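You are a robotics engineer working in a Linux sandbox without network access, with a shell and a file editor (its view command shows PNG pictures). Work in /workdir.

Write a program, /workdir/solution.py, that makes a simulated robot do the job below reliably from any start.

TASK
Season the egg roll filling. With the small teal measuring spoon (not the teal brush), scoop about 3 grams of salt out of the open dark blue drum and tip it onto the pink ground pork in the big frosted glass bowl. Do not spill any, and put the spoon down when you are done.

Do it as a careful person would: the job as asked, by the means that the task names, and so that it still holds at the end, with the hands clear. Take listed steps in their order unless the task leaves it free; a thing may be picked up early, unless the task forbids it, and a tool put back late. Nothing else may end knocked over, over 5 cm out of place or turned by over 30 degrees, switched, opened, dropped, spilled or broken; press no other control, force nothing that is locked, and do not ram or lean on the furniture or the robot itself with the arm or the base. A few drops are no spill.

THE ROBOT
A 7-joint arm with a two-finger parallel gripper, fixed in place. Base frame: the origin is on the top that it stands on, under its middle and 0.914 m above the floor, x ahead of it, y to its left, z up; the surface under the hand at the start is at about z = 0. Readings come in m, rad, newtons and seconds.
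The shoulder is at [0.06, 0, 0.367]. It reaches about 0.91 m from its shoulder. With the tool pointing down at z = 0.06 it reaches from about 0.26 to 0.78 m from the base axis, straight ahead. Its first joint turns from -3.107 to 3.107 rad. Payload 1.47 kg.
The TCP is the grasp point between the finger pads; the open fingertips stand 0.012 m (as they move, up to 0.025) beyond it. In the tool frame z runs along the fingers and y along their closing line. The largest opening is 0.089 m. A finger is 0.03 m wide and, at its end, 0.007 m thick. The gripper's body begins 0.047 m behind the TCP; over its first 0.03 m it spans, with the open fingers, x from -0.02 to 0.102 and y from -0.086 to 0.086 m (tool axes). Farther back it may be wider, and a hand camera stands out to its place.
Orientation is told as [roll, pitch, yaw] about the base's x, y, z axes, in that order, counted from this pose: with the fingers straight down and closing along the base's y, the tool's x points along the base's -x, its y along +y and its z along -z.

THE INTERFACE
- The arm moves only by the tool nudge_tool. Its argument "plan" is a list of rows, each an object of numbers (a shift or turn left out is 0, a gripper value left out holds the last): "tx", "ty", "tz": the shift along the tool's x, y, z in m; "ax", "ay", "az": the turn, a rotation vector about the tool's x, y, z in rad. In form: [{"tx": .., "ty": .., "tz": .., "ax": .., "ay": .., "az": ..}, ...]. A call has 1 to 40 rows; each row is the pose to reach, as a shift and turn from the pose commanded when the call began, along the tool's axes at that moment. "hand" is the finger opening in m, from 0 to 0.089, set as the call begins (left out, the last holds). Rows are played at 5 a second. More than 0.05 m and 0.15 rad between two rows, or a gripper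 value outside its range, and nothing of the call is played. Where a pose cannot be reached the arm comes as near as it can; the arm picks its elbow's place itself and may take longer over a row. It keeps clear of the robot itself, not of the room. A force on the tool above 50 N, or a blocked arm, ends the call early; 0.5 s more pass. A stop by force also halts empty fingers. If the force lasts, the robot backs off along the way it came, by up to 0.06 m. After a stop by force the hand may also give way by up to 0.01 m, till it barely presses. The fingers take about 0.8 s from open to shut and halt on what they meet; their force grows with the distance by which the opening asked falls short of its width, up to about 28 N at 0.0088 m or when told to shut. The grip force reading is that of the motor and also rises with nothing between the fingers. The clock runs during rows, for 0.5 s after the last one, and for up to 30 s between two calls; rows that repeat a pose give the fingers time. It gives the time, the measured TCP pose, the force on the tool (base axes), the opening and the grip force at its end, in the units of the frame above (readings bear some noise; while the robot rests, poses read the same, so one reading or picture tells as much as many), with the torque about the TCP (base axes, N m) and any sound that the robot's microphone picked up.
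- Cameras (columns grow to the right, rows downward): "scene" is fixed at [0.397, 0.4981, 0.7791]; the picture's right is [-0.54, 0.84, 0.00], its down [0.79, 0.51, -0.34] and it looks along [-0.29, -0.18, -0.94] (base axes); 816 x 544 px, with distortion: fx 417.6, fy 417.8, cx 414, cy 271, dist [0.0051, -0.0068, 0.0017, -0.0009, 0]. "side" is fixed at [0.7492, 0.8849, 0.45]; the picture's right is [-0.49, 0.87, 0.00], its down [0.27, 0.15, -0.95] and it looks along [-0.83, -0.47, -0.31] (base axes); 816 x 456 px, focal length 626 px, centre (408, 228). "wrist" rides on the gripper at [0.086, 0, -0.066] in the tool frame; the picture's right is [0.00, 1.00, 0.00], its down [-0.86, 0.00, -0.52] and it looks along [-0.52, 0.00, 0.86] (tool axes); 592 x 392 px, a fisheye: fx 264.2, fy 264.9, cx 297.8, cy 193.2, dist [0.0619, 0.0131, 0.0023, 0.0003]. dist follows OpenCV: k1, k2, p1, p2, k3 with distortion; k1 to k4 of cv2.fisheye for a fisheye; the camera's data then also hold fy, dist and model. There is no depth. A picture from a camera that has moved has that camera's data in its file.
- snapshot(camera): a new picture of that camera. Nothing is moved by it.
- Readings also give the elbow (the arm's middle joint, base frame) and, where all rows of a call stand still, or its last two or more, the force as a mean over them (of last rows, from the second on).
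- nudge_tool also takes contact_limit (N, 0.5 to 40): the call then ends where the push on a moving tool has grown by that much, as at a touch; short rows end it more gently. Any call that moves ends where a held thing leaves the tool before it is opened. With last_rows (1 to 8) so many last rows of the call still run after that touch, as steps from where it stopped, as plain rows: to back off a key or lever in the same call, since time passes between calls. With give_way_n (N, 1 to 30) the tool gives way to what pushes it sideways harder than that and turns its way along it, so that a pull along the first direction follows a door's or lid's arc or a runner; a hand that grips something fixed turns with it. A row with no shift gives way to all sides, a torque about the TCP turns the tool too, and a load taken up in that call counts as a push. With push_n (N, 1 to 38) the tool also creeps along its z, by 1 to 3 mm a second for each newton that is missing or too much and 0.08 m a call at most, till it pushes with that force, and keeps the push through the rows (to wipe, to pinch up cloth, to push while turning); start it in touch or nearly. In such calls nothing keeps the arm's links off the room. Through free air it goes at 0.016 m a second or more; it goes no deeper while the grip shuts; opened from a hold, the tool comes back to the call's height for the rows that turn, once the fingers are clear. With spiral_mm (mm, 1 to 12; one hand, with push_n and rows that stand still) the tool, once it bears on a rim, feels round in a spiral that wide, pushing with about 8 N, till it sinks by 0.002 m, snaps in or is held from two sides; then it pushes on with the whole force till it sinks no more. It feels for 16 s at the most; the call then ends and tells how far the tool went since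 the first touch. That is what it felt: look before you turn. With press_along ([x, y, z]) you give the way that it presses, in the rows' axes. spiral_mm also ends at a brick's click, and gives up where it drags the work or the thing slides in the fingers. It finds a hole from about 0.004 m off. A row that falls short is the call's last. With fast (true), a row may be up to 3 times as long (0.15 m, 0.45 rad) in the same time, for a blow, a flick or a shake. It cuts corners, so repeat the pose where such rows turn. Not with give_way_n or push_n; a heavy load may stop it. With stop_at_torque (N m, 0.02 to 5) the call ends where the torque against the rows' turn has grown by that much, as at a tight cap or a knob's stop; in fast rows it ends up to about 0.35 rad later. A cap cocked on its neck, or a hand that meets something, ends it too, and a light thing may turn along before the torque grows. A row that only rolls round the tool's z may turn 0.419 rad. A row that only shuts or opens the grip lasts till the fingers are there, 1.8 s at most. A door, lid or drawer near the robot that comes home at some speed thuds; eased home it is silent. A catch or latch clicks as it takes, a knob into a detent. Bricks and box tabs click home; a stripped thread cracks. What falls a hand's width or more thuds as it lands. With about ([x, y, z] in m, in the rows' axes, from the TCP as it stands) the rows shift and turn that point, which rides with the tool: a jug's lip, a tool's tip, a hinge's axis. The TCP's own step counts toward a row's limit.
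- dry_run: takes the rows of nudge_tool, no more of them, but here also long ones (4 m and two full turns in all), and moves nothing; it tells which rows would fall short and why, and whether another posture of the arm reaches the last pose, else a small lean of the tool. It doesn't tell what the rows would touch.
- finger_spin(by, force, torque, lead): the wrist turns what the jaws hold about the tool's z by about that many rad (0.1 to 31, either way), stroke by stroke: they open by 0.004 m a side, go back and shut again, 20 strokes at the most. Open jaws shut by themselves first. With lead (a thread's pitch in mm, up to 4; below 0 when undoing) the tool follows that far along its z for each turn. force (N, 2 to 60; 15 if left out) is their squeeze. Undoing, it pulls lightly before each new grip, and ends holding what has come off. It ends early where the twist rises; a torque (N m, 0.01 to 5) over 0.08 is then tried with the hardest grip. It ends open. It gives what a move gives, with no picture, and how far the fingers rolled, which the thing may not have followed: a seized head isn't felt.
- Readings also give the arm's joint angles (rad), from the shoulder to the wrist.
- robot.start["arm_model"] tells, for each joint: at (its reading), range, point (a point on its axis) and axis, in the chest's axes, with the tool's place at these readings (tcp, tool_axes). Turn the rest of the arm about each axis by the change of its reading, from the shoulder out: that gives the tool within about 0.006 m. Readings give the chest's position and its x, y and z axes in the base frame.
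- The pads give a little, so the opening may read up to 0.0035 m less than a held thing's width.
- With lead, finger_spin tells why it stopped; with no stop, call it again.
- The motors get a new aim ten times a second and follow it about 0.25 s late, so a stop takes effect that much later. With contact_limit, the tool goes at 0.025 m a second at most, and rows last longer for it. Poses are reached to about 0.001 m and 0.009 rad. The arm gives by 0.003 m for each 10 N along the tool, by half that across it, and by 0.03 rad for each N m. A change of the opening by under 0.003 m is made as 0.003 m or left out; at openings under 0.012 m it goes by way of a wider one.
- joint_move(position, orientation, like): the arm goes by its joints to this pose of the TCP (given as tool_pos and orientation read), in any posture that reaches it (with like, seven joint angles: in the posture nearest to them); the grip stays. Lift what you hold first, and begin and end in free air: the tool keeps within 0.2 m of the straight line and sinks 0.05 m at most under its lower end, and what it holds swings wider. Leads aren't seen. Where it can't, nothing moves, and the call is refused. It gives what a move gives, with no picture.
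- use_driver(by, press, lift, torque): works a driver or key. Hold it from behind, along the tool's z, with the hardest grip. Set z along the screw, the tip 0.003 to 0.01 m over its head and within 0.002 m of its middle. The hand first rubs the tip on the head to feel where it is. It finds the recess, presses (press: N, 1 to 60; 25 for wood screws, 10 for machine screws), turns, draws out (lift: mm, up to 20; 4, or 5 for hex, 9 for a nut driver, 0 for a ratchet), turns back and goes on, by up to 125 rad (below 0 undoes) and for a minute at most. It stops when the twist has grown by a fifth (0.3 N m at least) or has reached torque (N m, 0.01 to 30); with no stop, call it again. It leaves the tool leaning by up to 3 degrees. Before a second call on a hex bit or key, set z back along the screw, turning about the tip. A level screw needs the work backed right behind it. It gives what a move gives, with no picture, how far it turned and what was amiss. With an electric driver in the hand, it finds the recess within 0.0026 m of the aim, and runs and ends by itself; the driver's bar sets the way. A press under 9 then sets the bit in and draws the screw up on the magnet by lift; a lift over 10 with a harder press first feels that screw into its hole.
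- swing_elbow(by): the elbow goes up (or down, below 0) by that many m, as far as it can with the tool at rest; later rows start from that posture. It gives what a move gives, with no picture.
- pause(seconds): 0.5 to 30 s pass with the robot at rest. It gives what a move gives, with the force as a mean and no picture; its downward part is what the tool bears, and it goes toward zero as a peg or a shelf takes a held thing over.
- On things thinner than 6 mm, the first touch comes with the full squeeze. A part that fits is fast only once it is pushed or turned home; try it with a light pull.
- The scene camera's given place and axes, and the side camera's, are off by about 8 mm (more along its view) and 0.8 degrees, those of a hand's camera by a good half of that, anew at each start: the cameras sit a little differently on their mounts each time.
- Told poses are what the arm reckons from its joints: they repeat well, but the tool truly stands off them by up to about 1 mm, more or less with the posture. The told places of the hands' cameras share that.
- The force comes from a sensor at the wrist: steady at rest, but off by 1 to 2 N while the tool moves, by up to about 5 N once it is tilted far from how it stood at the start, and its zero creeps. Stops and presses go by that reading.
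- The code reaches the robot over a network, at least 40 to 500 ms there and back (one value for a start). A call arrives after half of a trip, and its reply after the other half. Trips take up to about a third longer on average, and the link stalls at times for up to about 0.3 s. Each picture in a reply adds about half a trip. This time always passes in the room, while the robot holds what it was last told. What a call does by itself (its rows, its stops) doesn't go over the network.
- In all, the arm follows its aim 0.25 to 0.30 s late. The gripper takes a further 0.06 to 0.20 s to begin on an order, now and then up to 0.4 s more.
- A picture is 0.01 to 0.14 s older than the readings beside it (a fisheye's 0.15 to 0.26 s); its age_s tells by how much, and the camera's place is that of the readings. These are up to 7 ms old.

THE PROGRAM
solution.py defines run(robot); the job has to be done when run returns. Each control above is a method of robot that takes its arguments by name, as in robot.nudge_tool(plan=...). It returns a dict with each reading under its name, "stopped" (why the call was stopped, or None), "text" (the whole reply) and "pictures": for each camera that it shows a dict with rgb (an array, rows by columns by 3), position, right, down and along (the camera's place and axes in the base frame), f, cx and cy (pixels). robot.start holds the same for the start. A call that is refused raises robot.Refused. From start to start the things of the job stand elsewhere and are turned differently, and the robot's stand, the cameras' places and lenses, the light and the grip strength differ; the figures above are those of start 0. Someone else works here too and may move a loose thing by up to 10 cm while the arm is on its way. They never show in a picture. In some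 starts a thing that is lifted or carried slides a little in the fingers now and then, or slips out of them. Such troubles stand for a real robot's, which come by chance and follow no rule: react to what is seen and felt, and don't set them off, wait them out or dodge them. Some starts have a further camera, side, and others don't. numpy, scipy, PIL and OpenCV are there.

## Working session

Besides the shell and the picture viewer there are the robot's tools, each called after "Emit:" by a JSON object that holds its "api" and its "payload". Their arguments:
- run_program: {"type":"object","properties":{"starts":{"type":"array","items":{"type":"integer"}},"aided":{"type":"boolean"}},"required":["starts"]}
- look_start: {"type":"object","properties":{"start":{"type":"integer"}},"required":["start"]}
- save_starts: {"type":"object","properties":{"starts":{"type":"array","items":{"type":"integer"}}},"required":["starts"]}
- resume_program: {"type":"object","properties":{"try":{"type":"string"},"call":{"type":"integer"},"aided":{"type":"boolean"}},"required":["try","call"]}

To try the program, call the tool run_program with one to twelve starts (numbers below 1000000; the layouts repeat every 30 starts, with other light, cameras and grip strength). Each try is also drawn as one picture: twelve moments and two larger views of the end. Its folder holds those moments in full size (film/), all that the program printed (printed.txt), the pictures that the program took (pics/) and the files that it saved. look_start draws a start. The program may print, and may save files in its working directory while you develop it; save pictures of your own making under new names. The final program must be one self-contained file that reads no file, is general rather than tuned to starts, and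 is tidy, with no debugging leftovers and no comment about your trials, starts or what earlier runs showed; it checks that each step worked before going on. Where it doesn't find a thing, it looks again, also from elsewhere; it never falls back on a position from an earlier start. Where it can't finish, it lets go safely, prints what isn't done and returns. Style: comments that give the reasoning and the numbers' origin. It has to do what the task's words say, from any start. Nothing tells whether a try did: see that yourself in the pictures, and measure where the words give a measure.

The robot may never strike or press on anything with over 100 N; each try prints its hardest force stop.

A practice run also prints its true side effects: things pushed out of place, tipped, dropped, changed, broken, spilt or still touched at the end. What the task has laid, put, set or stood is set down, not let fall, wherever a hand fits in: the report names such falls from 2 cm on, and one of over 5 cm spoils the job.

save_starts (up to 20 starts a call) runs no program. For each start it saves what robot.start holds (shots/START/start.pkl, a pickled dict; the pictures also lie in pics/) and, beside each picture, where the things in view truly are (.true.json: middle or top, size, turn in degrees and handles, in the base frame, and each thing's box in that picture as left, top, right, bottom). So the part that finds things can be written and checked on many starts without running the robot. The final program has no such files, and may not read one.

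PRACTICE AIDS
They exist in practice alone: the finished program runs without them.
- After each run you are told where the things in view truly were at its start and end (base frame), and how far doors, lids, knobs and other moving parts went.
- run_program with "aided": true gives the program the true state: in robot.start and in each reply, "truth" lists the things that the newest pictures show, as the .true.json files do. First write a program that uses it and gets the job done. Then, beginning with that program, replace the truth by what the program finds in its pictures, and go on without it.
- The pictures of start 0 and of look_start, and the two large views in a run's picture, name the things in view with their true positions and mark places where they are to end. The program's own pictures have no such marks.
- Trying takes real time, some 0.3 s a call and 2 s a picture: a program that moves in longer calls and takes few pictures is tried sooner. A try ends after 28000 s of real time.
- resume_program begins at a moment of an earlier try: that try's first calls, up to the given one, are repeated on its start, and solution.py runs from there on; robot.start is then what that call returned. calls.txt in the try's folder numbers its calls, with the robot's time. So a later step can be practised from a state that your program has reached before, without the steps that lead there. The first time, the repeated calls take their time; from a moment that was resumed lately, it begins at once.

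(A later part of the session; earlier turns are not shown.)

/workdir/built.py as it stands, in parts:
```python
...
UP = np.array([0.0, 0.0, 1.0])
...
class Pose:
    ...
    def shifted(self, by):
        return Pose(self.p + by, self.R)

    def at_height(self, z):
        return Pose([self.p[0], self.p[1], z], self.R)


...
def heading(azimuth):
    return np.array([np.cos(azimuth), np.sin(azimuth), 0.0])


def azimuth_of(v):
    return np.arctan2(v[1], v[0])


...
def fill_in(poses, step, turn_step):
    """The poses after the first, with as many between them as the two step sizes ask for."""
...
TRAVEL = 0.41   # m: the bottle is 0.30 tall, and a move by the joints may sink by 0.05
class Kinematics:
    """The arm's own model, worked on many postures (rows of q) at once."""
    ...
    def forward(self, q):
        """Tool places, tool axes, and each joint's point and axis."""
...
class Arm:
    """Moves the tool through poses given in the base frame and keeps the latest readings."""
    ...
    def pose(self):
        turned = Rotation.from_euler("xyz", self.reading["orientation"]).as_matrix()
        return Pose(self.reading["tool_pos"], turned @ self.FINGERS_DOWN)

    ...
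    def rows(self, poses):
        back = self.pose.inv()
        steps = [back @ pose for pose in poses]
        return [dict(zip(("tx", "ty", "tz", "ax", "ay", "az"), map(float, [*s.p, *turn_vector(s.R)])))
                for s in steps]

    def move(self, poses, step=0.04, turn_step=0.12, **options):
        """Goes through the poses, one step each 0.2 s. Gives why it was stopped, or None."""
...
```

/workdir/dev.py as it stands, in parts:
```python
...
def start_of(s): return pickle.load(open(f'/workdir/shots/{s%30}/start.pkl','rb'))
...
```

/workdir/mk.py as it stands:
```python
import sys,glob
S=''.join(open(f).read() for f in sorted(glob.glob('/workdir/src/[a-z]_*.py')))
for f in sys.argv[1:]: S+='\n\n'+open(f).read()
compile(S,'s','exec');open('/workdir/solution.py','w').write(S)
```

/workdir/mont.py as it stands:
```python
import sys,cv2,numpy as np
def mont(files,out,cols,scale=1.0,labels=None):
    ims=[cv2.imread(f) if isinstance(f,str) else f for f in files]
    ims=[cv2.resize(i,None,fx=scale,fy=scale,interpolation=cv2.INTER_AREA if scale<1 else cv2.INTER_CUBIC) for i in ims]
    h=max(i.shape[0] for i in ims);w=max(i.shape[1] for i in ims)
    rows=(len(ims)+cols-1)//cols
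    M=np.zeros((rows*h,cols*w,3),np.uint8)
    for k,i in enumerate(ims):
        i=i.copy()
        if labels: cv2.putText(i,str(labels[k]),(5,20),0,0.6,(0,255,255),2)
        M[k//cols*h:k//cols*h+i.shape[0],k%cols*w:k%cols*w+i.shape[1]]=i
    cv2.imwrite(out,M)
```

Emit:
{"api": "resume_program", "payload": {"try": "runs/033_start108", "call": 53}}

```text
start 108: the program ran to its end; ended at 104 s after 2 calls; force stops 0; side effects: salt drum is still touched; picture: runs/034_start108/film.png
truly, at the start (base frame, m): teal measuring spoon middle [0.298, 0.339, 0.003], turned -62.0 degrees; salt drum middle [0.474, 0.177, 0.064], turned -45.0 degrees; frosted glass bowl middle [0.457, 0.499, 0.078], turned -45.0 degrees; teal pastry brush middle [0.162, 0.391, 0.062], turned 64.0 degrees; brush cup middle [0.155, 0.375, 0.038], turned -45.0 degrees; cornstarch lid middle [-0.034, 0.383, 0.148], turned -45.0 degrees; egg roll wrapper middle [0.177, 0.19, 0.005], its own corners [[0.049, 0.201, 0.003], [0.163, 0.065, 0.005], [0.301, 0.179, 0.005], [0.186, 0.315, 0.004]], 100% lying open; egg roll wrapper middle [0.174, 0.19, 0.003], its own corners [[0.046, 0.197, 0.002], [0.165, 0.064, 0.002], [0.298, 0.183, 0.003], [0.179, 0.316, 0.002]], 100% lying open; egg roll wrapper middle [0.175, 0.185, 0.004], its own corners [[0.048, 0.176, 0.004], [0.182, 0.059, 0.004], [0.3, 0.193, 0.004], [0.165, 0.31, 0.004]], 100% lying open; egg roll wrapper middle [0.179, 0.187, 0.002], its own corners [[0.051, 0.182, 0.002], [0.181, 0.061, 0.001], [0.303, 0.191, 0.002], [0.173, 0.312, 0.002]], 100% lying open; egg roll wrapper middle [0.175, 0.188, 0.001], its own corners [[0.047, 0.19, 0.001], [0.171, 0.061, 0.001], [0.3, 0.185, 0.001], [0.176, 0.313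, 0.001]], 100% lying open; cornstarch canister middle [-0.034, 0.383, 0.076], turned -45.0 degrees; carrot piece middle [0.281, 0.563, 0.02], turned 55.0 degrees; carrot piece middle [0.31, 0.573, 0.023], turned -25.0 degrees; big fluted bowl middle [0.116, 0.607, 0.054], turned -45.0 degrees; oyster sauce cap middle [-0.16, 0.513, 0.29], turned 67.0 degrees
truly, at the end (base frame, m): teal measuring spoon middle [0.298, 0.339, 0.003], turned -62.0 degrees; salt drum middle [0.474, 0.177, 0.064], turned -45.0 degrees; frosted glass bowl middle [0.457, 0.499, 0.078], turned -45.0 degrees; brush cup middle [0.155, 0.375, 0.038], turned -45.0 degrees; teal pastry brush middle [0.162, 0.391, 0.062], turned 64.0 degrees; egg roll wrapper middle [0.177, 0.19, 0.005], its own corners [[0.049, 0.201, 0.003], [0.163, 0.065, 0.005], [0.301, 0.179, 0.005], [0.186, 0.315, 0.004]], 100% lying open; egg roll wrapper middle [0.179, 0.187, 0.002], its own corners [[0.051, 0.182, 0.002], [0.181, 0.061, 0.001], [0.303, 0.191, 0.002], [0.173, 0.312, 0.002]], 100% lying open; egg roll wrapper middle [0.174, 0.19, 0.003], its own corners [[0.046, 0.197, 0.002], [0.165, 0.064, 0.002], [0.298, 0.183, 0.003], [0.179, 0.316, 0.002]], 100% lying open; egg roll wrapper middle [0.175, 0.188, 0.001], its own corners [[0.047, 0.19, 0.001], [0.171, 0.061, 0.001], [0.3, 0.185, 0.001], [0.176, 0.313, 0.001]], 100% lying open; egg roll wrapper middle [0.175, 0.185, 0.004], its own corners [[0.048, 0.176, 0.004], [0.182, 0.059, 0.004], [0.3, 0.193, 0.004], [0.165, 0.31, 0.004]], 100% lying open; egg roll middle [0.323, 0.059, 0.018], turned 42.0 degrees; carrot piece middle [0.281, 0.563, 0.02], turned 55.0 degrees; carrot piece middle [0.31, 0.573, 0.023], turned -25.0 degrees; egg roll middle [0.355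, 0.027, 0.018], turned 45.0 degrees; cutting board middle [0.503, 0.535, 0.008], turned -36.0 degrees; egg roll middle [0.387, -0.005, 0.018], turned 48.0 degrees
t: 103.6
tool_pos: [0.32, 0.306, 0.0402]
orientation: [0.009, 0.784, -1.072]
contact_force: [0.0, 0.1, 0.1]
ft_torque: [-0.03, -0.06, -0.02]
finger_gap: 0.0252
grasp_force: 0.0
joint angles: [0.527, 0.986, -0.243, 2.056, -1.726, -0.998, 0.103]
elbow: [0.3019, 0.1261, 0.486]
joints allow a turn about the tool's z of: [2.967, -4.189]
the forearm leant on something, up to 29 N
chest position: [0.0, 0.0, 0.3669]
chest axes: [[1.0, 0.0, 0.0002], [0.0, 1.0, 0.0001], [-0.0002, -0.0001, 1.0]]
stops so far: 1
stopped in row 10: the arm was blocked (forearm on something outside); the commanded pose is now the measured one
```

Emit:
{"api": "resume_program", "payload": {"try": "runs/033_start105", "call": 1}}

```text
start 105: the program ran to its end; ended at 2 s after 2 calls; force stops 0; side effects: none; picture: runs/035_start105/film.png
truly, at the start (base frame, m): teal measuring spoon middle [0.128, 0.515, 0.003], turned 172.0 degrees; salt drum middle [0.26, 0.46, 0.064], turned 0.0 degrees; frosted glass bowl middle [0.02, 0.676, 0.078], turned 0.0 degrees; teal pastry brush middle [-0.112, 0.391, 0.062], turned 109.0 degrees; big fluted bowl middle [-0.297, 0.511, 0.054], turned 0.0 degrees; cornstarch lid middle [-0.245, 0.247, 0.148], turned 0.0 degrees; brush cup middle [-0.105, 0.375, 0.038], turned 0.0 degrees; carrot piece middle [-0.149, 0.597, 0.02], turned 100.0 degrees; carrot piece middle [-0.136, 0.624, 0.023], turned 20.0 degrees; oyster sauce cap middle [-0.426, 0.25, 0.29], turned 112.0 degrees; cornstarch canister middle [-0.245, 0.247, 0.076], turned 0.0 degrees; garlic powder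 lid middle [-0.24, 0.665, 0.008], turned 0.0 degrees; oyster sauce bottle middle [-0.426, 0.25, 0.147], turned 112.0 degrees; onion piece middle [-0.072, 0.668, 0.022], turned 30.0 degrees; egg roll wrapper middle [0.041, 0.26, 0.005], its own corners [[-0.057, 0.177, 0.003], [0.12, 0.161, 0.005], [0.136, 0.339, 0.005], [-0.041, 0.355, 0.004]], 100% lying open; egg roll wrapper middle [0.038, 0.258, 0.003], its own corners [[-0.056, 0.172, 0.002], [0.121, 0.162, 0.002], [0.132, 0.34, 0.003], [-0.046, 0.35, 0.002]], 100% lying open
truly, at the end (base frame, m): teal measuring spoon middle [0.128, 0.515, 0.003], turned 172.0 degrees; salt drum middle [0.26, 0.46, 0.064], turned 0.0 degrees; frosted glass bowl middle [0.02, 0.676, 0.078], turned 0.0 degrees; teal pastry brush middle [-0.112, 0.391, 0.062], turned 109.0 degrees; big fluted bowl middle [-0.297, 0.511, 0.054], turned 0.0 degrees; cornstarch lid middle [-0.245, 0.247, 0.148], turned 0.0 degrees; brush cup middle [-0.105, 0.375, 0.038], turned 0.0 degrees; carrot piece middle [-0.149, 0.597, 0.02], turned 100.0 degrees; carrot piece middle [-0.136, 0.624, 0.023], turned 20.0 degrees; oyster sauce cap middle [-0.426, 0.25, 0.29], turned 112.0 degrees; cornstarch canister middle [-0.245, 0.247, 0.076], turned 0.0 degrees; garlic powder lid middle [-0.24, 0.665, 0.008], turned 0.0 degrees; oyster sauce bottle middle [-0.426, 0.25, 0.147], turned 112.0 degrees; onion piece middle [-0.072, 0.668, 0.022], turned 30.0 degrees; egg roll wrapper middle [0.041, 0.26, 0.005], its own corners [[-0.057, 0.177, 0.003], [0.12, 0.161, 0.005], [0.136, 0.339, 0.005], [-0.041, 0.355, 0.004]], 100% lying open; egg roll wrapper middle [0.038, 0.258, 0.003], its own corners [[-0.056, 0.172, 0.002], [0.121, 0.162, 0.002], [0.132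, 0.34, 0.003], [-0.046, 0.35, 0.002]], 100% lying open
t: 0.9
tool_pos: [-0.2083, 0.47, 0.2849]
orientation: [0.009, 0.004, 0.0]
contact_force: [0.3, 0.0, 1.5]
ft_torque: [0.01, 0.08, -0.01]
finger_gap: 0.0889
grasp_force: 0.5
joint angles: [1.738, 0.288, 0.389, 1.827, -0.126, 1.042, -0.965]
elbow: [0.0191, 0.1241, 0.634]
joints allow a turn about the tool's z of: [0.0, -2.618]
chest position: [-0.0001, -0.0001, 0.3669]
chest axes: [[1.0, 0.0, 0.0], [0.0, 1.0, 0.0001], [0.0, -0.0001, 1.0]]
stops so far: 1
stopped in row 2: the arm was blocked (arm near the robot's body); the commanded pose is now the measured one
```

```bash
cd /workdir
cat > x.py <<'E'
def run(robot):
    arm=Arm(robot);P=arm.pose;print(robot.start['text'][:420].replace('\n','|'))
    b=azimuth_of(P.p)
    for name,d in (('up',[0,0,.12]),('cw',.1*heading(b-np.pi/2)),('ccw',.1*heading(b+np.pi/2)),('out',.1*heading(b)),('in',-.1*heading(b)),('cwup',.1*heading(b-np.pi/2)+.12*UP)):
        a=robot.dry_run(plan=arm.rows(fill_in([P,P.shifted(np.array(d))],.02,1)));print(name,a['text'][:200].replace('\n','|'))
    print(arm.move([P.shifted(.1*heading(b-np.pi/2))]),arm.joints);print(arm.move([arm.pose.at_height(TRAVEL)]),arm.joints)
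E
python mk.py x.py; python - <<'E'
from dev import *
M=Kinematics(start_of(18));q=np.array([[0.527,0.986,-0.243,2.056,-1.726,-0.998,0.103]])
p,R,J,A=M.forward(q);print(p,J[0],A[0],sep='\n')
rim=np.array([[.474,.177,.128]+.046*heading(a) for a in np.arange(0,6.3,.1)])
for a,b in ((3,4),(4,5),(3,5),(5,6)):
    ax=np.linspace(J[0,a],J[0,b],30);d=np.linalg.norm(ax[:,None]-rim,axis=2);i,j=np.unravel_index(d.argmin(),d.shape);print(a,b,d.min(),i,rim[j]-ax[i])
F=np.array([A[0,4],A[0,5],np.cross(A[0,4],A[0,5])]);print(((rim-J[0,5])@F.T)[np.argsort(np.linalg.norm(rim-J[0,5],axis=1))[:40:5]])
E
```

```text
[[0.3202 0.3061 0.0399]]
[[0.0602 0.     0.367 ]
 [0.0602 0.     0.367 ]
 [0.2714 0.123  0.5288]
 [0.302  0.1262 0.4862]
 [0.4344 0.1089 0.1615]
 [0.4344 0.1089 0.1615]
 [0.3698 0.2127 0.1461]]
[[ 0.      0.      1.    ]
 [-0.5034  0.8641  0.    ]
 [ 0.7204  0.4197  0.5521]
 [-0.3738  0.9055 -0.2007]
 [ 0.1808 -0.1411 -0.9734]
 [-0.841  -0.5353 -0.0786]
 [-0.3306  0.6234 -0.7086]]
3 4 0.046858967385372964 29 [ 0.017   0.028  -0.0335]
4 5 0.046858967385372964 0 [ 0.017   0.028  -0.0335]
3 5 0.04685896738537299 29 [ 0.017   0.028  -0.0335]
5 6 0.03684177059062443 11 [ 0.0229  0.0084 -0.0277]
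[[ 0.0317 -0.0267  0.0218]
 [ 0.0286 -0.0221  0.0344]
 [ 0.0365 -0.042   0.0057]
 [ 0.0238 -0.0234  0.0566]
 [ 0.0398 -0.0635 -0.0011]
 [ 0.0205 -0.0354  0.0757]
 [ 0.0407 -0.0858  0.003 ]
 [ 0.0196 -0.0552  0.0869]]
```

Emit:
{"api": "run_program", "payload": {"starts": [105]}}

```text
start 105: the program ran to its end; ended at 4 s after 8 calls; force stops 0; side effects: none; picture: runs/036_start105/film.png
truly, at the start (base frame, m): teal measuring spoon middle [0.128, 0.515, 0.003], turned 172.0 degrees; salt drum middle [0.26, 0.46, 0.064], turned 0.0 degrees; frosted glass bowl middle [0.02, 0.676, 0.078], turned 0.0 degrees; teal pastry brush middle [-0.112, 0.391, 0.062], turned 109.0 degrees; big fluted bowl middle [-0.297, 0.511, 0.054], turned 0.0 degrees; cornstarch lid middle [-0.245, 0.247, 0.148], turned 0.0 degrees; brush cup middle [-0.105, 0.375, 0.038], turned 0.0 degrees; carrot piece middle [-0.149, 0.597, 0.02], turned 100.0 degrees; carrot piece middle [-0.136, 0.624, 0.023], turned 20.0 degrees; oyster sauce cap middle [-0.426, 0.25, 0.29], turned 112.0 degrees; cornstarch canister middle [-0.245, 0.247, 0.076], turned 0.0 degrees; garlic powder lid middle [-0.24, 0.665, 0.008], turned 0.0 degrees; oyster sauce bottle middle [-0.426, 0.25, 0.147], turned 112.0 degrees; onion piece middle [-0.072, 0.668, 0.022], turned 30.0 degrees; egg roll wrapper middle [0.041, 0.26, 0.005], its own corners [[-0.057, 0.177, 0.003], [0.12, 0.161, 0.005], [0.136, 0.339, 0.005], [-0.041, 0.355, 0.004]], 100% lying open; egg roll wrapper middle [0.038, 0.258, 0.003], its own corners [[-0.056, 0.172, 0.002], [0.121, 0.162, 0.002], [0.132, 0.34, 0.003], [-0.046, 0.35, 0.002]], 100% lying open
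truly, at the end (base frame, m): teal measuring spoon middle [0.128, 0.515, 0.003], turned 172.0 degrees; salt drum middle [0.26, 0.46, 0.064], turned 0.0 degrees; frosted glass bowl middle [0.02, 0.676, 0.078], turned 0.0 degrees; teal pastry brush middle [-0.112, 0.391, 0.062], turned 109.0 degrees; cornstarch lid middle [-0.245, 0.247, 0.148], turned 0.0 degrees; carrot piece middle [-0.149, 0.597, 0.02], turned 100.0 degrees; brush cup middle [-0.105, 0.375, 0.038], turned 0.0 degrees; carrot piece middle [-0.136, 0.624, 0.023], turned 20.0 degrees; big fluted bowl middle [-0.297, 0.511, 0.054], turned 0.0 degrees; oyster sauce cap middle [-0.426, 0.25, 0.29], turned 112.0 degrees; garlic powder lid middle [-0.24, 0.665, 0.008], turned 0.0 degrees
t: 0.0|tool_pos: [-0.2079, 0.4688, 0.2791]|orientation: [0.0, 0.0, 0.0]|contact_force: [0.0, 0.0, 0.0]|ft_torque: [0.0, 0.0, 0.0]|finger_gap: 0.0889|grasp_force: 0.1|joint angles: [1.747, 0.293, 0.382, 1.833, -0.126, 1.038, -0.965]|elbow: [0.0181, 0.126, 0.6329]|chest position: [-0.0001, -0.0001, 0.3669]|chest axes: [[1.0, 0.0, 0.0], [0.0, 1.0, 0.0], [0.0, 0.0, 1.0]]
up every row is in reach
cw every row is in reach
ccw every row is in reach
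out every row is in reach
in every row is in reach
cwup every row is in reach
None [ 1.597  0.288  0.34   1.834 -0.108  1.037 -1.162]
None [ 1.576  0.22   0.379  1.548 -0.082  1.389 -1.18 ]
```

```bash
cd /workdir && ls runs/036_start105/pics; python - <<'E'
from mont import mont
import glob
F=glob.glob('runs/036_start105/pics/000_s*.png')+['start0/pics/000_scene.png','start0/pics/000_side.png','shots/9/pics/'+[f for f in __import__('os').listdir('shots/9/pics') if f.endswith('scene.png')][0],'shots/16/pics/'+[f for f in __import__('os').listdir('shots/16/pics') if f.endswith('scene.png')][0],'shots/22/pics/'+[f for f in __import__('os').listdir('shots/22/pics') if f.endswith('scene.png')][0]]
mont(F[:6],'v/a.png',3,0.62,F[:6])
E
```

```text
000_scene.json
000_scene.png
000_side.json
000_side.png
000_wrist.json
000_wrist.png
```

View /workdir/v/a.png

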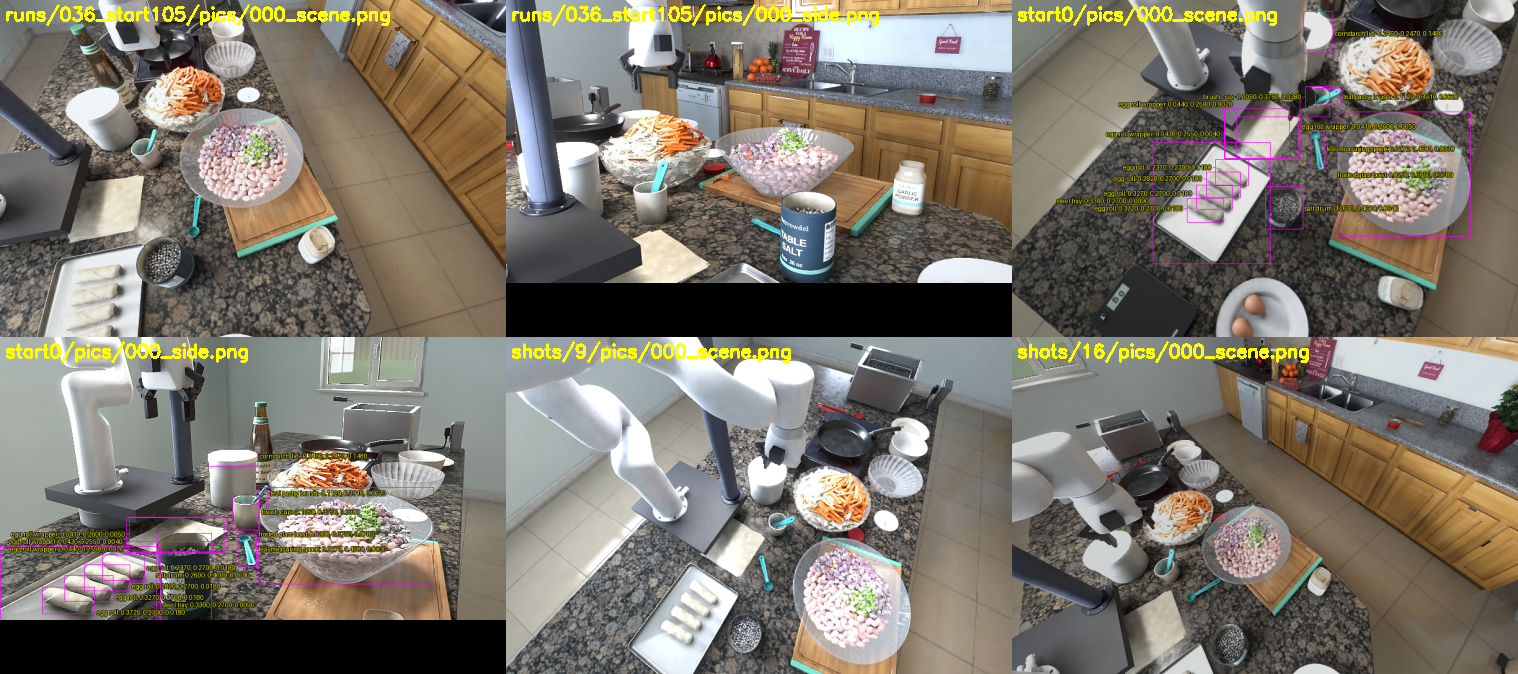

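```bash
cd /workdir; ls; wc -l src/*
```

```text
base.py
built.py
cam.py
cups.py
cv.py
dev.py
e1.py
e2.py
e3.py
e4.py
e5.py
e6.py
e7.py
ed.py
hv.py
kin.py
lab.py
mk.py
mont.py
pics
pv.py
runs
shots
sl.py
solution.py
sp.py
src
src_bak4
src_bak5
start0
summ.py
t.py
t2.py
t3.py
tr.py
v
x.py
x1.py
x2.py
x2d.py
x2h.py
x3.py
x4.py
y.py
   14 src/a_head.py
   85 src/b_geom.py
  158 src/c_arm.py
  149 src/d_cam.py
   45 src/e_hand.py
  155 src/f_spoon.py
  187 src/g_room.py
  236 src/h_plan.py
  544 src/i_job.py
 1573 total
```

```bash
cd /workdir; cat src/a_head.py src/b_geom.py src/c_arm.py src/d_cam.py src/e_hand.py
```

```text
from collections import namedtuple
from contextlib import suppress
from functools import cache
from itertools import islice, product

import cv2
import numpy as np
from scipy import ndimage
from scipy.optimize import least_squares
from scipy.signal import fftconvolve
from scipy.spatial.transform import Rotation

rad = np.radians
UP = np.array([0.0, 0.0, 1.0])


class Trouble(Exception):
    """A step of the job failed in a way that trying again has not mended."""


# ------------------------------------------------------------------ geometry

class Pose:
    """A place p and axes R (as columns); a @ b is b given in the frame of a."""

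    def __init__(self, p, R):
        self.p, self.R = np.asarray(p, float), np.asarray(R, float)

    def __matmul__(self, other):
        return Pose(self.p + self.R @ other.p, self.R @ other.R)

    def inv(self):
        return Pose(-self.R.T @ self.p, self.R.T)

    def apply(self, points):
        return np.asarray(points, float) @ self.R.T + self.p

    def shifted(self, by):
        return Pose(self.p + by, self.R)

    def at_height(self, z):
        return Pose([self.p[0], self.p[1], z], self.R)


def turn(vector):
    return Rotation.from_rotvec(vector).as_matrix()


def turn_vector(R):
    return Rotation.from_matrix(R).as_rotvec()


def heading(azimuth):
    return np.array([np.cos(azimuth), np.sin(azimuth), 0.0])


def azimuth_of(v):
    return np.arctan2(v[1], v[0])


def wrap(angle):
    return (angle + np.pi) % (2 * np.pi) - np.pi


def level(xy, z):
    return np.array([xy[0], xy[1], z], float)


def apart(a, b):
    """Distance of two places as seen from above."""
    return float(np.hypot(a[0] - b[0], a[1] - b[1]))


def spoon_axes(azimuth, dip=0.0, roll=0.0):
    """x runs from the handle to the cup and dips below level; z is the way the cup opens."""
    return turn(UP * azimuth) @ turn([0, dip, 0]) @ turn([roll, 0, 0])


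def tool_axes(azimuth, lean=0.0, roll=0.0):
    """Fingers down with the camera towards the azimuth; a lean points the fingers that way."""
    return turn(UP * azimuth) @ turn([roll, 0, 0]) @ turn([0, -lean, 0]) @ np.diag([1.0, -1, -1])


def fill_in(poses, step, turn_step):
    """The poses after the first, with as many between them as the two step sizes ask for."""
    dense = []
    for a, b in zip(poses, poses[1:]):
        swing = turn_vector(a.R.T @ b.R)
        n = max(1, int(np.ceil(max(np.linalg.norm(b.p - a.p) / step, np.linalg.norm(swing) / turn_step))))
        shares = np.arange(1, n + 1)[:, None] / n
        dense += map(Pose, a.p + shares * (b.p - a.p), a.R @ turn(shares * swing))
    return dense


def plane_grid(centre, half, cell, z):
    """Points of a level square about the centre, indexed [x, y]."""
    steps = np.arange(-round(half / cell), round(half / cell) + 1) * cell
    x, y = np.meshgrid(centre[0] + steps, centre[1] + steps, indexing="ij")
    return np.stack([x, y, np.full_like(x, z)], -1)


# ------------------------------------------------------------------ the arm

TRAVEL = 0.41   # m: the bottle is 0.30 tall, and a move by the joints may sink by 0.05


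class Kinematics:
    """The arm's own model, worked on many postures (rows of q) at once."""

    SPARE = 0.10   # rad kept from each joint's stop, as the arm picks its elbow a little otherwise
    STRAIGHT = 0.40   # rad: the elbow's reading at the arm's full stretch

    def __init__(self, start):
        model = start["arm_model"]
        chest = Pose(start["chest position"], np.array(start["chest axes"]).T)
        self.q0 = np.array(model["at"])
        self.low, self.high = np.array(model["range"]).T
        self.points = chest.apply(model["point"])
        axes = np.array(model["axis"]) @ chest.R.T
        self.axes = axes / np.linalg.norm(axes, axis=1, keepdims=True)
        self.tool = chest @ Pose(model["tcp"], np.array(model["tool_axes"]).T)
        self.cross = np.array([np.cross(np.eye(3), a) for a in self.axes])
        self.shoulder = self.points[1]

    def forward(self, q):
        """Tool places, tool axes, and each joint's point and axis."""
        R, t = np.tile(np.eye(3), (len(q), 1, 1)), np.zeros((len(q), 3))
        points, axes = [], []
        for i, K in enumerate(self.cross):
            points.append(R @ self.points[i] + t)
            axes.append(R @ self.axes[i])
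            angle = (q[:, i] - self.q0[i])[:, None, None]
            R = R @ (np.eye(3) + np.sin(angle) * K + (1 - np.cos(angle)) * (K @ K))
            t = points[-1] - R @ self.points[i]
        return R @ self.tool.p + t, R @ self.tool.R, np.stack(points, 1), np.stack(axes, 1)

    def solve(self, q, p, R, rounds, ease=0.0):
        """Damped least squares from q towards the poses (p, R): postures, and which got there.

        With ease, the spare joint is used to draw the arm to the middle of its ranges."""
        lever = 0.25   # m: makes a turn comparable with a shift
        middle, span = (self.high + self.low) / 2, (self.high - self.low) / 2
        for i in range(rounds + 1):
            at, axes_now, points, axes = self.forward(q)
            error = np.hstack([p - at, lever * turn_vector(R @ axes_now.transpose(0, 2, 1))])
            size = np.linalg.norm(error, axis=1, keepdims=True)
            if i == rounds or (not ease and size.max() < 0.001):
                return q, size[:, 0] < 0.002
            error *= np.minimum(1, 0.08 / (size + 1e-9))
            J = np.concatenate([np.cross(axes, at[:, None] - points), lever * axes], 2)
            inverse = J @ np.linalg.inv(J.transpose(0, 2, 1) @ J + 1e-4 * np.eye(6))
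            pull = -ease * (i < rounds - 3) * ((q - middle) / span) ** 3 * [1, 1, 6, 1, 1, 1, 1]
            error -= np.einsum("nji,nj->ni", J, pull)
            change = np.clip(np.einsum("nji,ni->nj", inverse, error) + pull, -0.4, 0.4)
            q = np.clip(q + change, self.low + self.SPARE, self.high - self.SPARE)

    def seeds(self, place):
        """Elbow-up postures facing the place, with the wrist wound in each of its ways."""
        facing = azimuth_of(place - self.shoulder)
        return np.array([[facing, 0.4, 0, 1.9, fore, 0.9, spin]
                         for fore in (-1.5, 0, 1.5) for spin in (-2.1, 0, 2.1)])

    def trace(self, q, paths):
        """Follows each path from its own posture. Gives the postures [step, path, joint] and how
        freely each path is done: the least distance to a stop in rad, or -1 where it can't be."""
        paths = [fill_in(path, 0.04, 0.2) for path in paths]
        track, good = [q], np.ones(len(q), bool)
        for step in range(max(map(len, paths))):
            going = np.flatnonzero(good & [step < len(path) for path in paths])
            if not len(going):
                break
            poses = [paths[i][step] for i in going]
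            new, there = self.solve(q[going], np.array([a.p for a in poses]), np.array([a.R for a in poses]), 8)
            good[going] = there & (np.abs(new - q[going]).max(1) < 0.9)
            q = q.copy()
            q[going] = new
            track.append(q)
        track = np.array(track)
        freedom = np.minimum(track - self.low, self.high - track)
        freedom[..., 3] = np.minimum(freedom[..., 3] + 0.15, track[..., 3] - self.STRAIGHT)
        return track, np.where(good, freedom[1:].min((0, 2), initial=9), -1.0)


class Arm:
    """Moves the tool through poses given in the base frame and keeps the latest readings."""

    FINGERS_DOWN = np.diag([-1.0, 1, -1])   # the tool's axes at orientation zero

    def __init__(self, robot):
        self.robot = robot
        self.reading = robot.start
        self.model = Kinematics(robot.start)

    @property
    def pose(self):
        turned = Rotation.from_euler("xyz", self.reading["orientation"]).as_matrix()
        return Pose(self.reading["tool_pos"], turned @ self.FINGERS_DOWN)

    @property
    def joints(self):
        return np.array(self.reading["joint angles"])

    @property
    def gap(self):
        return self.reading["finger_gap"]

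    def rows(self, poses):
        back = self.pose.inv()
        steps = [back @ pose for pose in poses]
        return [dict(zip(("tx", "ty", "tz", "ax", "ay", "az"), map(float, [*s.p, *turn_vector(s.R)])))
                for s in steps]

    def move(self, poses, step=0.04, turn_step=0.12, **options):
        """Goes through the poses, one step each 0.2 s. Gives why it was stopped, or None."""
        dense = fill_in([self.pose] + list(poses), step, turn_step)
        for first in range(0, len(dense), 40):
            try:
                self.reading = self.robot.nudge_tool(plan=self.rows(dense[first:first + 40]), **options)
            except self.robot.Refused as refusal:
                return str(refusal)
            if self.reading["stopped"]:
                return self.reading["stopped"]
        return None

    def is_at(self, pose, within=0.005):
        off = self.pose.inv() @ pose
        return np.linalg.norm(off.p) < within and np.linalg.norm(turn_vector(off.R)) < 8 * within

    def can_follow(self, poses):
        """The arm's own word on whether it gets through the poses from where it stands."""
        ways = (fill_in([self.pose] + list(poses), 0.04 * coarse, 0.13 * coarse) for coarse in (1, 2, 3, 5, 12))
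        dense = next((way for way in ways if len(way) <= 40), None)
        if dense is None:
            return False
        try:
            answer = self.robot.dry_run(plan=self.rows(dense))
        except self.robot.Refused:
            return False
        return not answer.get("would fall short")

    def swing_to(self, pose, posture, splits=2):
        """Goes by the joints, high over the counter. Gives whether it got there.

        A flip of the wrist swings the tool too wide for one move, so it is made in halves."""
        turned = Rotation.from_matrix(pose.R @ self.FINGERS_DOWN.T).as_euler("xyz")
        try:
            self.reading = self.robot.joint_move(position=pose.p.tolist(), orientation=turned.tolist(),
                                                 like=posture.tolist())
        except self.robot.Refused:
            halfway = (self.joints + posture) / 2
            (p,), (R,), _, _ = self.model.forward(halfway[None])
            between = Pose(p, R).at_height(max(p[2], TRAVEL + 0.05))
            return splits > 0 and self.swing_to(between, halfway, splits - 1) and self.swing_to(pose, posture, splits - 1)
        return self.is_at(pose, 0.01)

    def set_gap(self, gap):
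        self.reading = self.robot.nudge_tool(plan=[{"tx": 0.0}] * 5, hand=gap)


# ------------------------------------------------------------------ pictures

class View:
    """A picture with its camera's model; mount corrects the told place of the camera."""

    def __init__(self, picture, mount=None):
        self.rgb = np.ascontiguousarray(picture["rgb"])
        u, _, vt = np.linalg.svd(np.column_stack([picture["right"], picture["down"], picture["along"]]))
        self.told = Pose(picture["position"], u @ vt)
        self.pose = self.told @ mount if mount else self.told
        self.focal = np.array([picture["f"], picture.get("fy", picture["f"])])
        self.middle = np.array([picture["cx"], picture["cy"]])
        self.fisheye = picture.get("model") == "fisheye"
        self.k = np.array(picture.get("dist", np.zeros(5)), float)
        self.usable = np.ones(self.rgb.shape[:2], np.uint8)
        if self.fisheye:   # the corners beyond the lens's circle are black
            v, u = np.indices(self.usable.shape)
            self.usable[np.hypot(u - self.middle[0], v - self.middle[1]) > 1.08 * self.focal[0]] = 0

    def stretch(self, x):
        """The lens's radial factor at the squared angle (fisheye) or squared tangent x. The
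        tangential terms of the fixed cameras are left out: these only tell where to look."""
        return np.polyval([*self.k[3::-1], 1] if self.fisheye else [self.k[4], self.k[1], self.k[0], 1], x)

    def pixels(self, points):
        local = (np.asarray(points, float) - self.pose.p) @ self.pose.R
        side = np.hypot(local[..., 0], local[..., 1]) + 1e-12
        out = np.arctan2(side, local[..., 2])
        out = out if self.fisheye else np.tan(np.minimum(out, 1.2))
        return local[..., :2] * (out * self.stretch(out ** 2) / side)[..., None] * self.focal + self.middle

    def rays(self, pixels):
        xy = (np.asarray(pixels, float) - self.middle) / self.focal
        seen = np.hypot(xy[..., 0], xy[..., 1]) + 1e-12
        out = seen
        for _ in range(10):
            out = seen / self.stretch(out ** 2)
        out = out if self.fisheye else np.arctan(out)
        return np.concatenate([xy * (np.sin(out) / seen)[..., None], np.cos(out)[..., None]], -1) @ self.pose.R.T

    def on_plane(self, pixels, z):
        rays = self.rays(pixels)
        return self.pose.p + rays * ((z - self.pose.p[2]) / np.minimum(rays[..., 2:], -1e-3))

    def sample(self, points, image=None):
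        """The picture (or an image made from it) at a 2-D array of points, and where that is valid."""
        uv = self.pixels(points).astype(np.float32)
        values = cv2.remap(self.rgb if image is None else image, uv, None, cv2.INTER_LINEAR)
        return values, cv2.remap(self.usable, uv, None, cv2.INTER_NEAREST) > 0

    def hide(self, solids, by=9):
        """Marks the outlines of convex solids (the hand, what it holds) as showing nothing."""
        hidden = np.zeros_like(self.usable)
        for points in solids:
            cv2.fillConvexPoly(hidden, cv2.convexHull(self.pixels(points).astype(np.int32)), 1)
        self.usable[cv2.dilate(hidden, np.ones((2 * by + 1,) * 2, np.uint8)) > 0] = 0

    @property
    def grey(self):
        return cv2.cvtColor(self.rgb, cv2.COLOR_RGB2GRAY)


def counter_matches(views):
    """For each pair of views (i, j), the pixels in both that show the same spots of the counter.

    The views are laid flat on z = 0, where the counter's pattern can differ by a small shift only."""
    cell, half, search = 0.0015, 13, 10
    wide = half + search
    grid = plane_grid(np.mean([view.pose.p for view in views], 0), 0.55, cell, 0.0)
    flats, inner = [], []
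    for view in views:
        flat, valid = view.sample(grid, view.grey)
        valid &= np.linalg.norm(grid - view.pose.p, axis=2) < 1.5 * view.pose.p[2]
        flats.append(flat)
        inner.append(ndimage.minimum_filter(valid, 2 * wide + 1, mode="constant")[::20, ::20])
    pairs = []
    for i, j in zip(*np.tril_indices(len(views), -1)):
        spots, shifts = [], []
        for x, y in np.argwhere(inner[i] & inner[j]) * 20:
            fit = cv2.matchTemplate(flats[j][x - wide:x + wide + 1, y - wide:y + wide + 1],
                                    flats[i][x - half:x + half + 1, y - half:y + half + 1], cv2.TM_CCOEFF_NORMED)
            u, v = np.unravel_index(fit.argmax(), fit.shape)
            if fit[u, v] < 0.8 or not (0 < u < 2 * search and 0 < v < 2 * search):
                continue
            before, after = np.array([fit[u - 1, v], fit[u, v - 1]]), np.array([fit[u + 1, v], fit[u, v + 1]])
            bend = 2 * fit[u, v] - before - after
            if bend.min() > 0.04:   # a sharp peak, not a stretch of some edge
                spots.append(grid[x, y])
                shifts.append([*(np.array([u, v]) - search + (after - before) / (2 * bend)) * cell, 0])
        if spots:
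            pairs.append((i, j, views[i].pixels(spots), views[j].pixels(np.add(spots, shifts))))
    return pairs


def align(views, mount, mount_free):
    """Corrects the views' poses till they agree on the counter, and gives the camera's mount.

    Each view may be off by the arm's 1 mm. With mount_free, a common part is fitted too: how
    the camera really sits on the hand, which is told to about 4 mm and 0.5 degrees only."""
    def ground(view, pixels):
        spots = view.on_plane(pixels, 0.0)
        reach = spots - view.pose.p
        slide = np.eye(3)[:2] - (reach[:, :2] / reach[:, 2:])[..., None] * UP
        swing = np.cross(np.eye(3), reach[:, None]).transpose(0, 2, 1)
        return spots[:, :2], np.concatenate([slide @ view.pose.R, slide @ swing @ view.pose.R], 2)

    n = len(views)
    common = [0.005] * 3 + [0.01] * 3 if mount_free else [1e-6] * 6
    prior = 1 / np.array(([0.0007] * 3 + [0.002] * 3) * n + common) ** 2
    x = np.zeros((n + 1, 6))
    for scales in ((4, 3, 2, 1.5, 1), (1, 0.7, 0.5, 0.4, 0.4, 0.4)):   # mm; raised things drop out
        pairs = counter_matches(views)
        for scale in scales:
            H, g = np.diag(prior), prior * x.ravel()
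            for i, j, in_i, in_j in pairs:
                (at_i, slope_i), (at_j, slope_j) = ground(views[i], in_i), ground(views[j], in_j)
                gap = at_i - at_j
                weight = 1 / (1 + (gap ** 2).sum(1) / (scale / 1000) ** 2) ** 2 / 0.001 ** 2
                J = np.concatenate([slope_i, -slope_j, slope_i - slope_j], 2)
                own = np.concatenate([np.arange(6) + 6 * k for k in (i, j, n)])
                H[np.ix_(own, own)] += np.einsum("n,nki,nkj->ij", weight, J, J)
                g[own] += np.einsum("n,nki,nk->i", weight, J, gap)
            x -= np.linalg.solve(H, g).reshape(-1, 6)
            for view, own in zip(views, x[:n] + x[n]):
                view.pose = view.told @ mount @ Pose(own[:3], turn(own[3:]))
    return mount @ Pose(x[n, :3], turn(x[n, 3:]))


def stereo_points(a, b):
    """Points of the surfaces that two views show, matched on a common downward image plane."""
    size, focal = 640, 250.0   # px: 52 degrees to each side at about the fisheye's own sharpness
    base = b.pose.p - a.pose.p
    x = base / np.linalg.norm(base)
    y = np.cross(-UP, x) / np.linalg.norm(np.cross(UP, x))
    v, u = (np.indices((size, size)) - size / 2) / focal
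    rays = u[..., None] * x + v[..., None] * y + np.cross(x, y)
    (left, valid), (right, valid_right) = (view.sample(view.pose.p + rays) for view in (a, b))
    spread = focal * np.linalg.norm(base)
    least, count = int(spread / a.pose.p[2]) - 5, 80   # from under the counter up to 0.3 m
    matcher = cv2.StereoSGBM_create(least, count, 5, P1=500, P2=3000, disp12MaxDiff=1, uniquenessRatio=8,
                                    speckleWindowSize=60, speckleRange=1, mode=cv2.STEREO_SGBM_MODE_HH)
    pad = ((0, 0), (least + count, 0), (0, 0))   # the matcher skips that many columns
    shift = matcher.compute(np.pad(left, pad), np.pad(right, pad))[:, least + count:] / 16
    rows, columns = np.indices(shift.shape)
    inner, inner_right = (ndimage.binary_erosion(m, iterations=4) for m in (valid, valid_right))
    valid = inner & (shift > max(least, 1)) & inner_right[rows, np.clip(columns - shift, 0, size - 1).astype(int)]
    return a.pose.p + rays[valid] * (spread / shift[valid])[:, None]


# ------------------------------------------------------------------ shapes of hand and spoon

CAMERA = np.array([0.086, 0.0, -0.066])   # in the tool frame


def box(x, y, z, spacing=0.011):
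    """Points on the faces of a box given by its three ranges."""
    sides = [np.linspace(lo, hi, max(2, int(np.ceil((hi - lo) / spacing)) + 1)) for lo, hi in (x, y, z)]
    points = np.stack(np.meshgrid(*sides, indexing="ij"), -1)
    face = np.ones(points.shape[:3], bool)
    face[1:-1, 1:-1, 1:-1] = False
    return points[face]


def fingertip(gap):
    """How far the fingertips stand beyond the TCP: 0.025 m shut, 0.012 m wide open, and by touch 1.3 mm more."""
    return 0.0263 - 0.013 * (gap / 0.089) ** 2


def pad_corner(gap, lean=1.0):
    """The spot of the pads, in the tool frame, that comes lowest when the hand leans that much."""
    return np.array([-0.013 * np.clip(lean / rad(15), -1, 1), 0, fingertip(gap)])


def finger_parts(gap):
    """Pad, knuckle and outer link of both fingers in the tool frame, as measured from the side."""
    tip, half = fingertip(gap), gap / 2
    parts = [box((-0.015, 0.015), (half, half + 0.008), (tip - 0.015, tip), 0.008),
             box((-0.015, 0.015), (half, half + 0.019), (tip - 0.072, tip - 0.015)),
             box((-0.006, 0.006), (half + 0.019, 0.056 + 0.35 * gap), (tip - 0.095, tip - 0.055))]
    return parts + [part * [1, -1, 1] for part in parts]


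def body_parts():
    """The rest of the hand in the tool frame: shell, rear box, camera, its bracket, and wrist."""
    around = np.array([heading(a) for a in np.arange(0, 2 * np.pi, np.pi / 10)])
    rounded = np.sign(around) * np.abs(around) ** 0.6
    shell = [rounded * [np.interp(z, (-0.157, -0.047), (0.039, 0.027)), 0.055, 0] + UP * z
             for z in np.linspace(-0.157, -0.047, 10)]
    wrist = [around * 0.043 + UP * z for z in np.arange(-0.27, -0.16, 0.015)]
    camera = box((-0.013, 0.013), (-0.016, 0.016), (-0.014, 0.014)) @ turn([0, rad(31), 0]) + [0.096, 0, -0.083]
    return [np.vstack(shell), box((-0.06, -0.03), (-0.02, 0.02), (-0.13, -0.087)), camera,
            np.linspace([0.04, 0, -0.13], [0.09, 0, -0.098], 6), np.vstack(wrist)]
```

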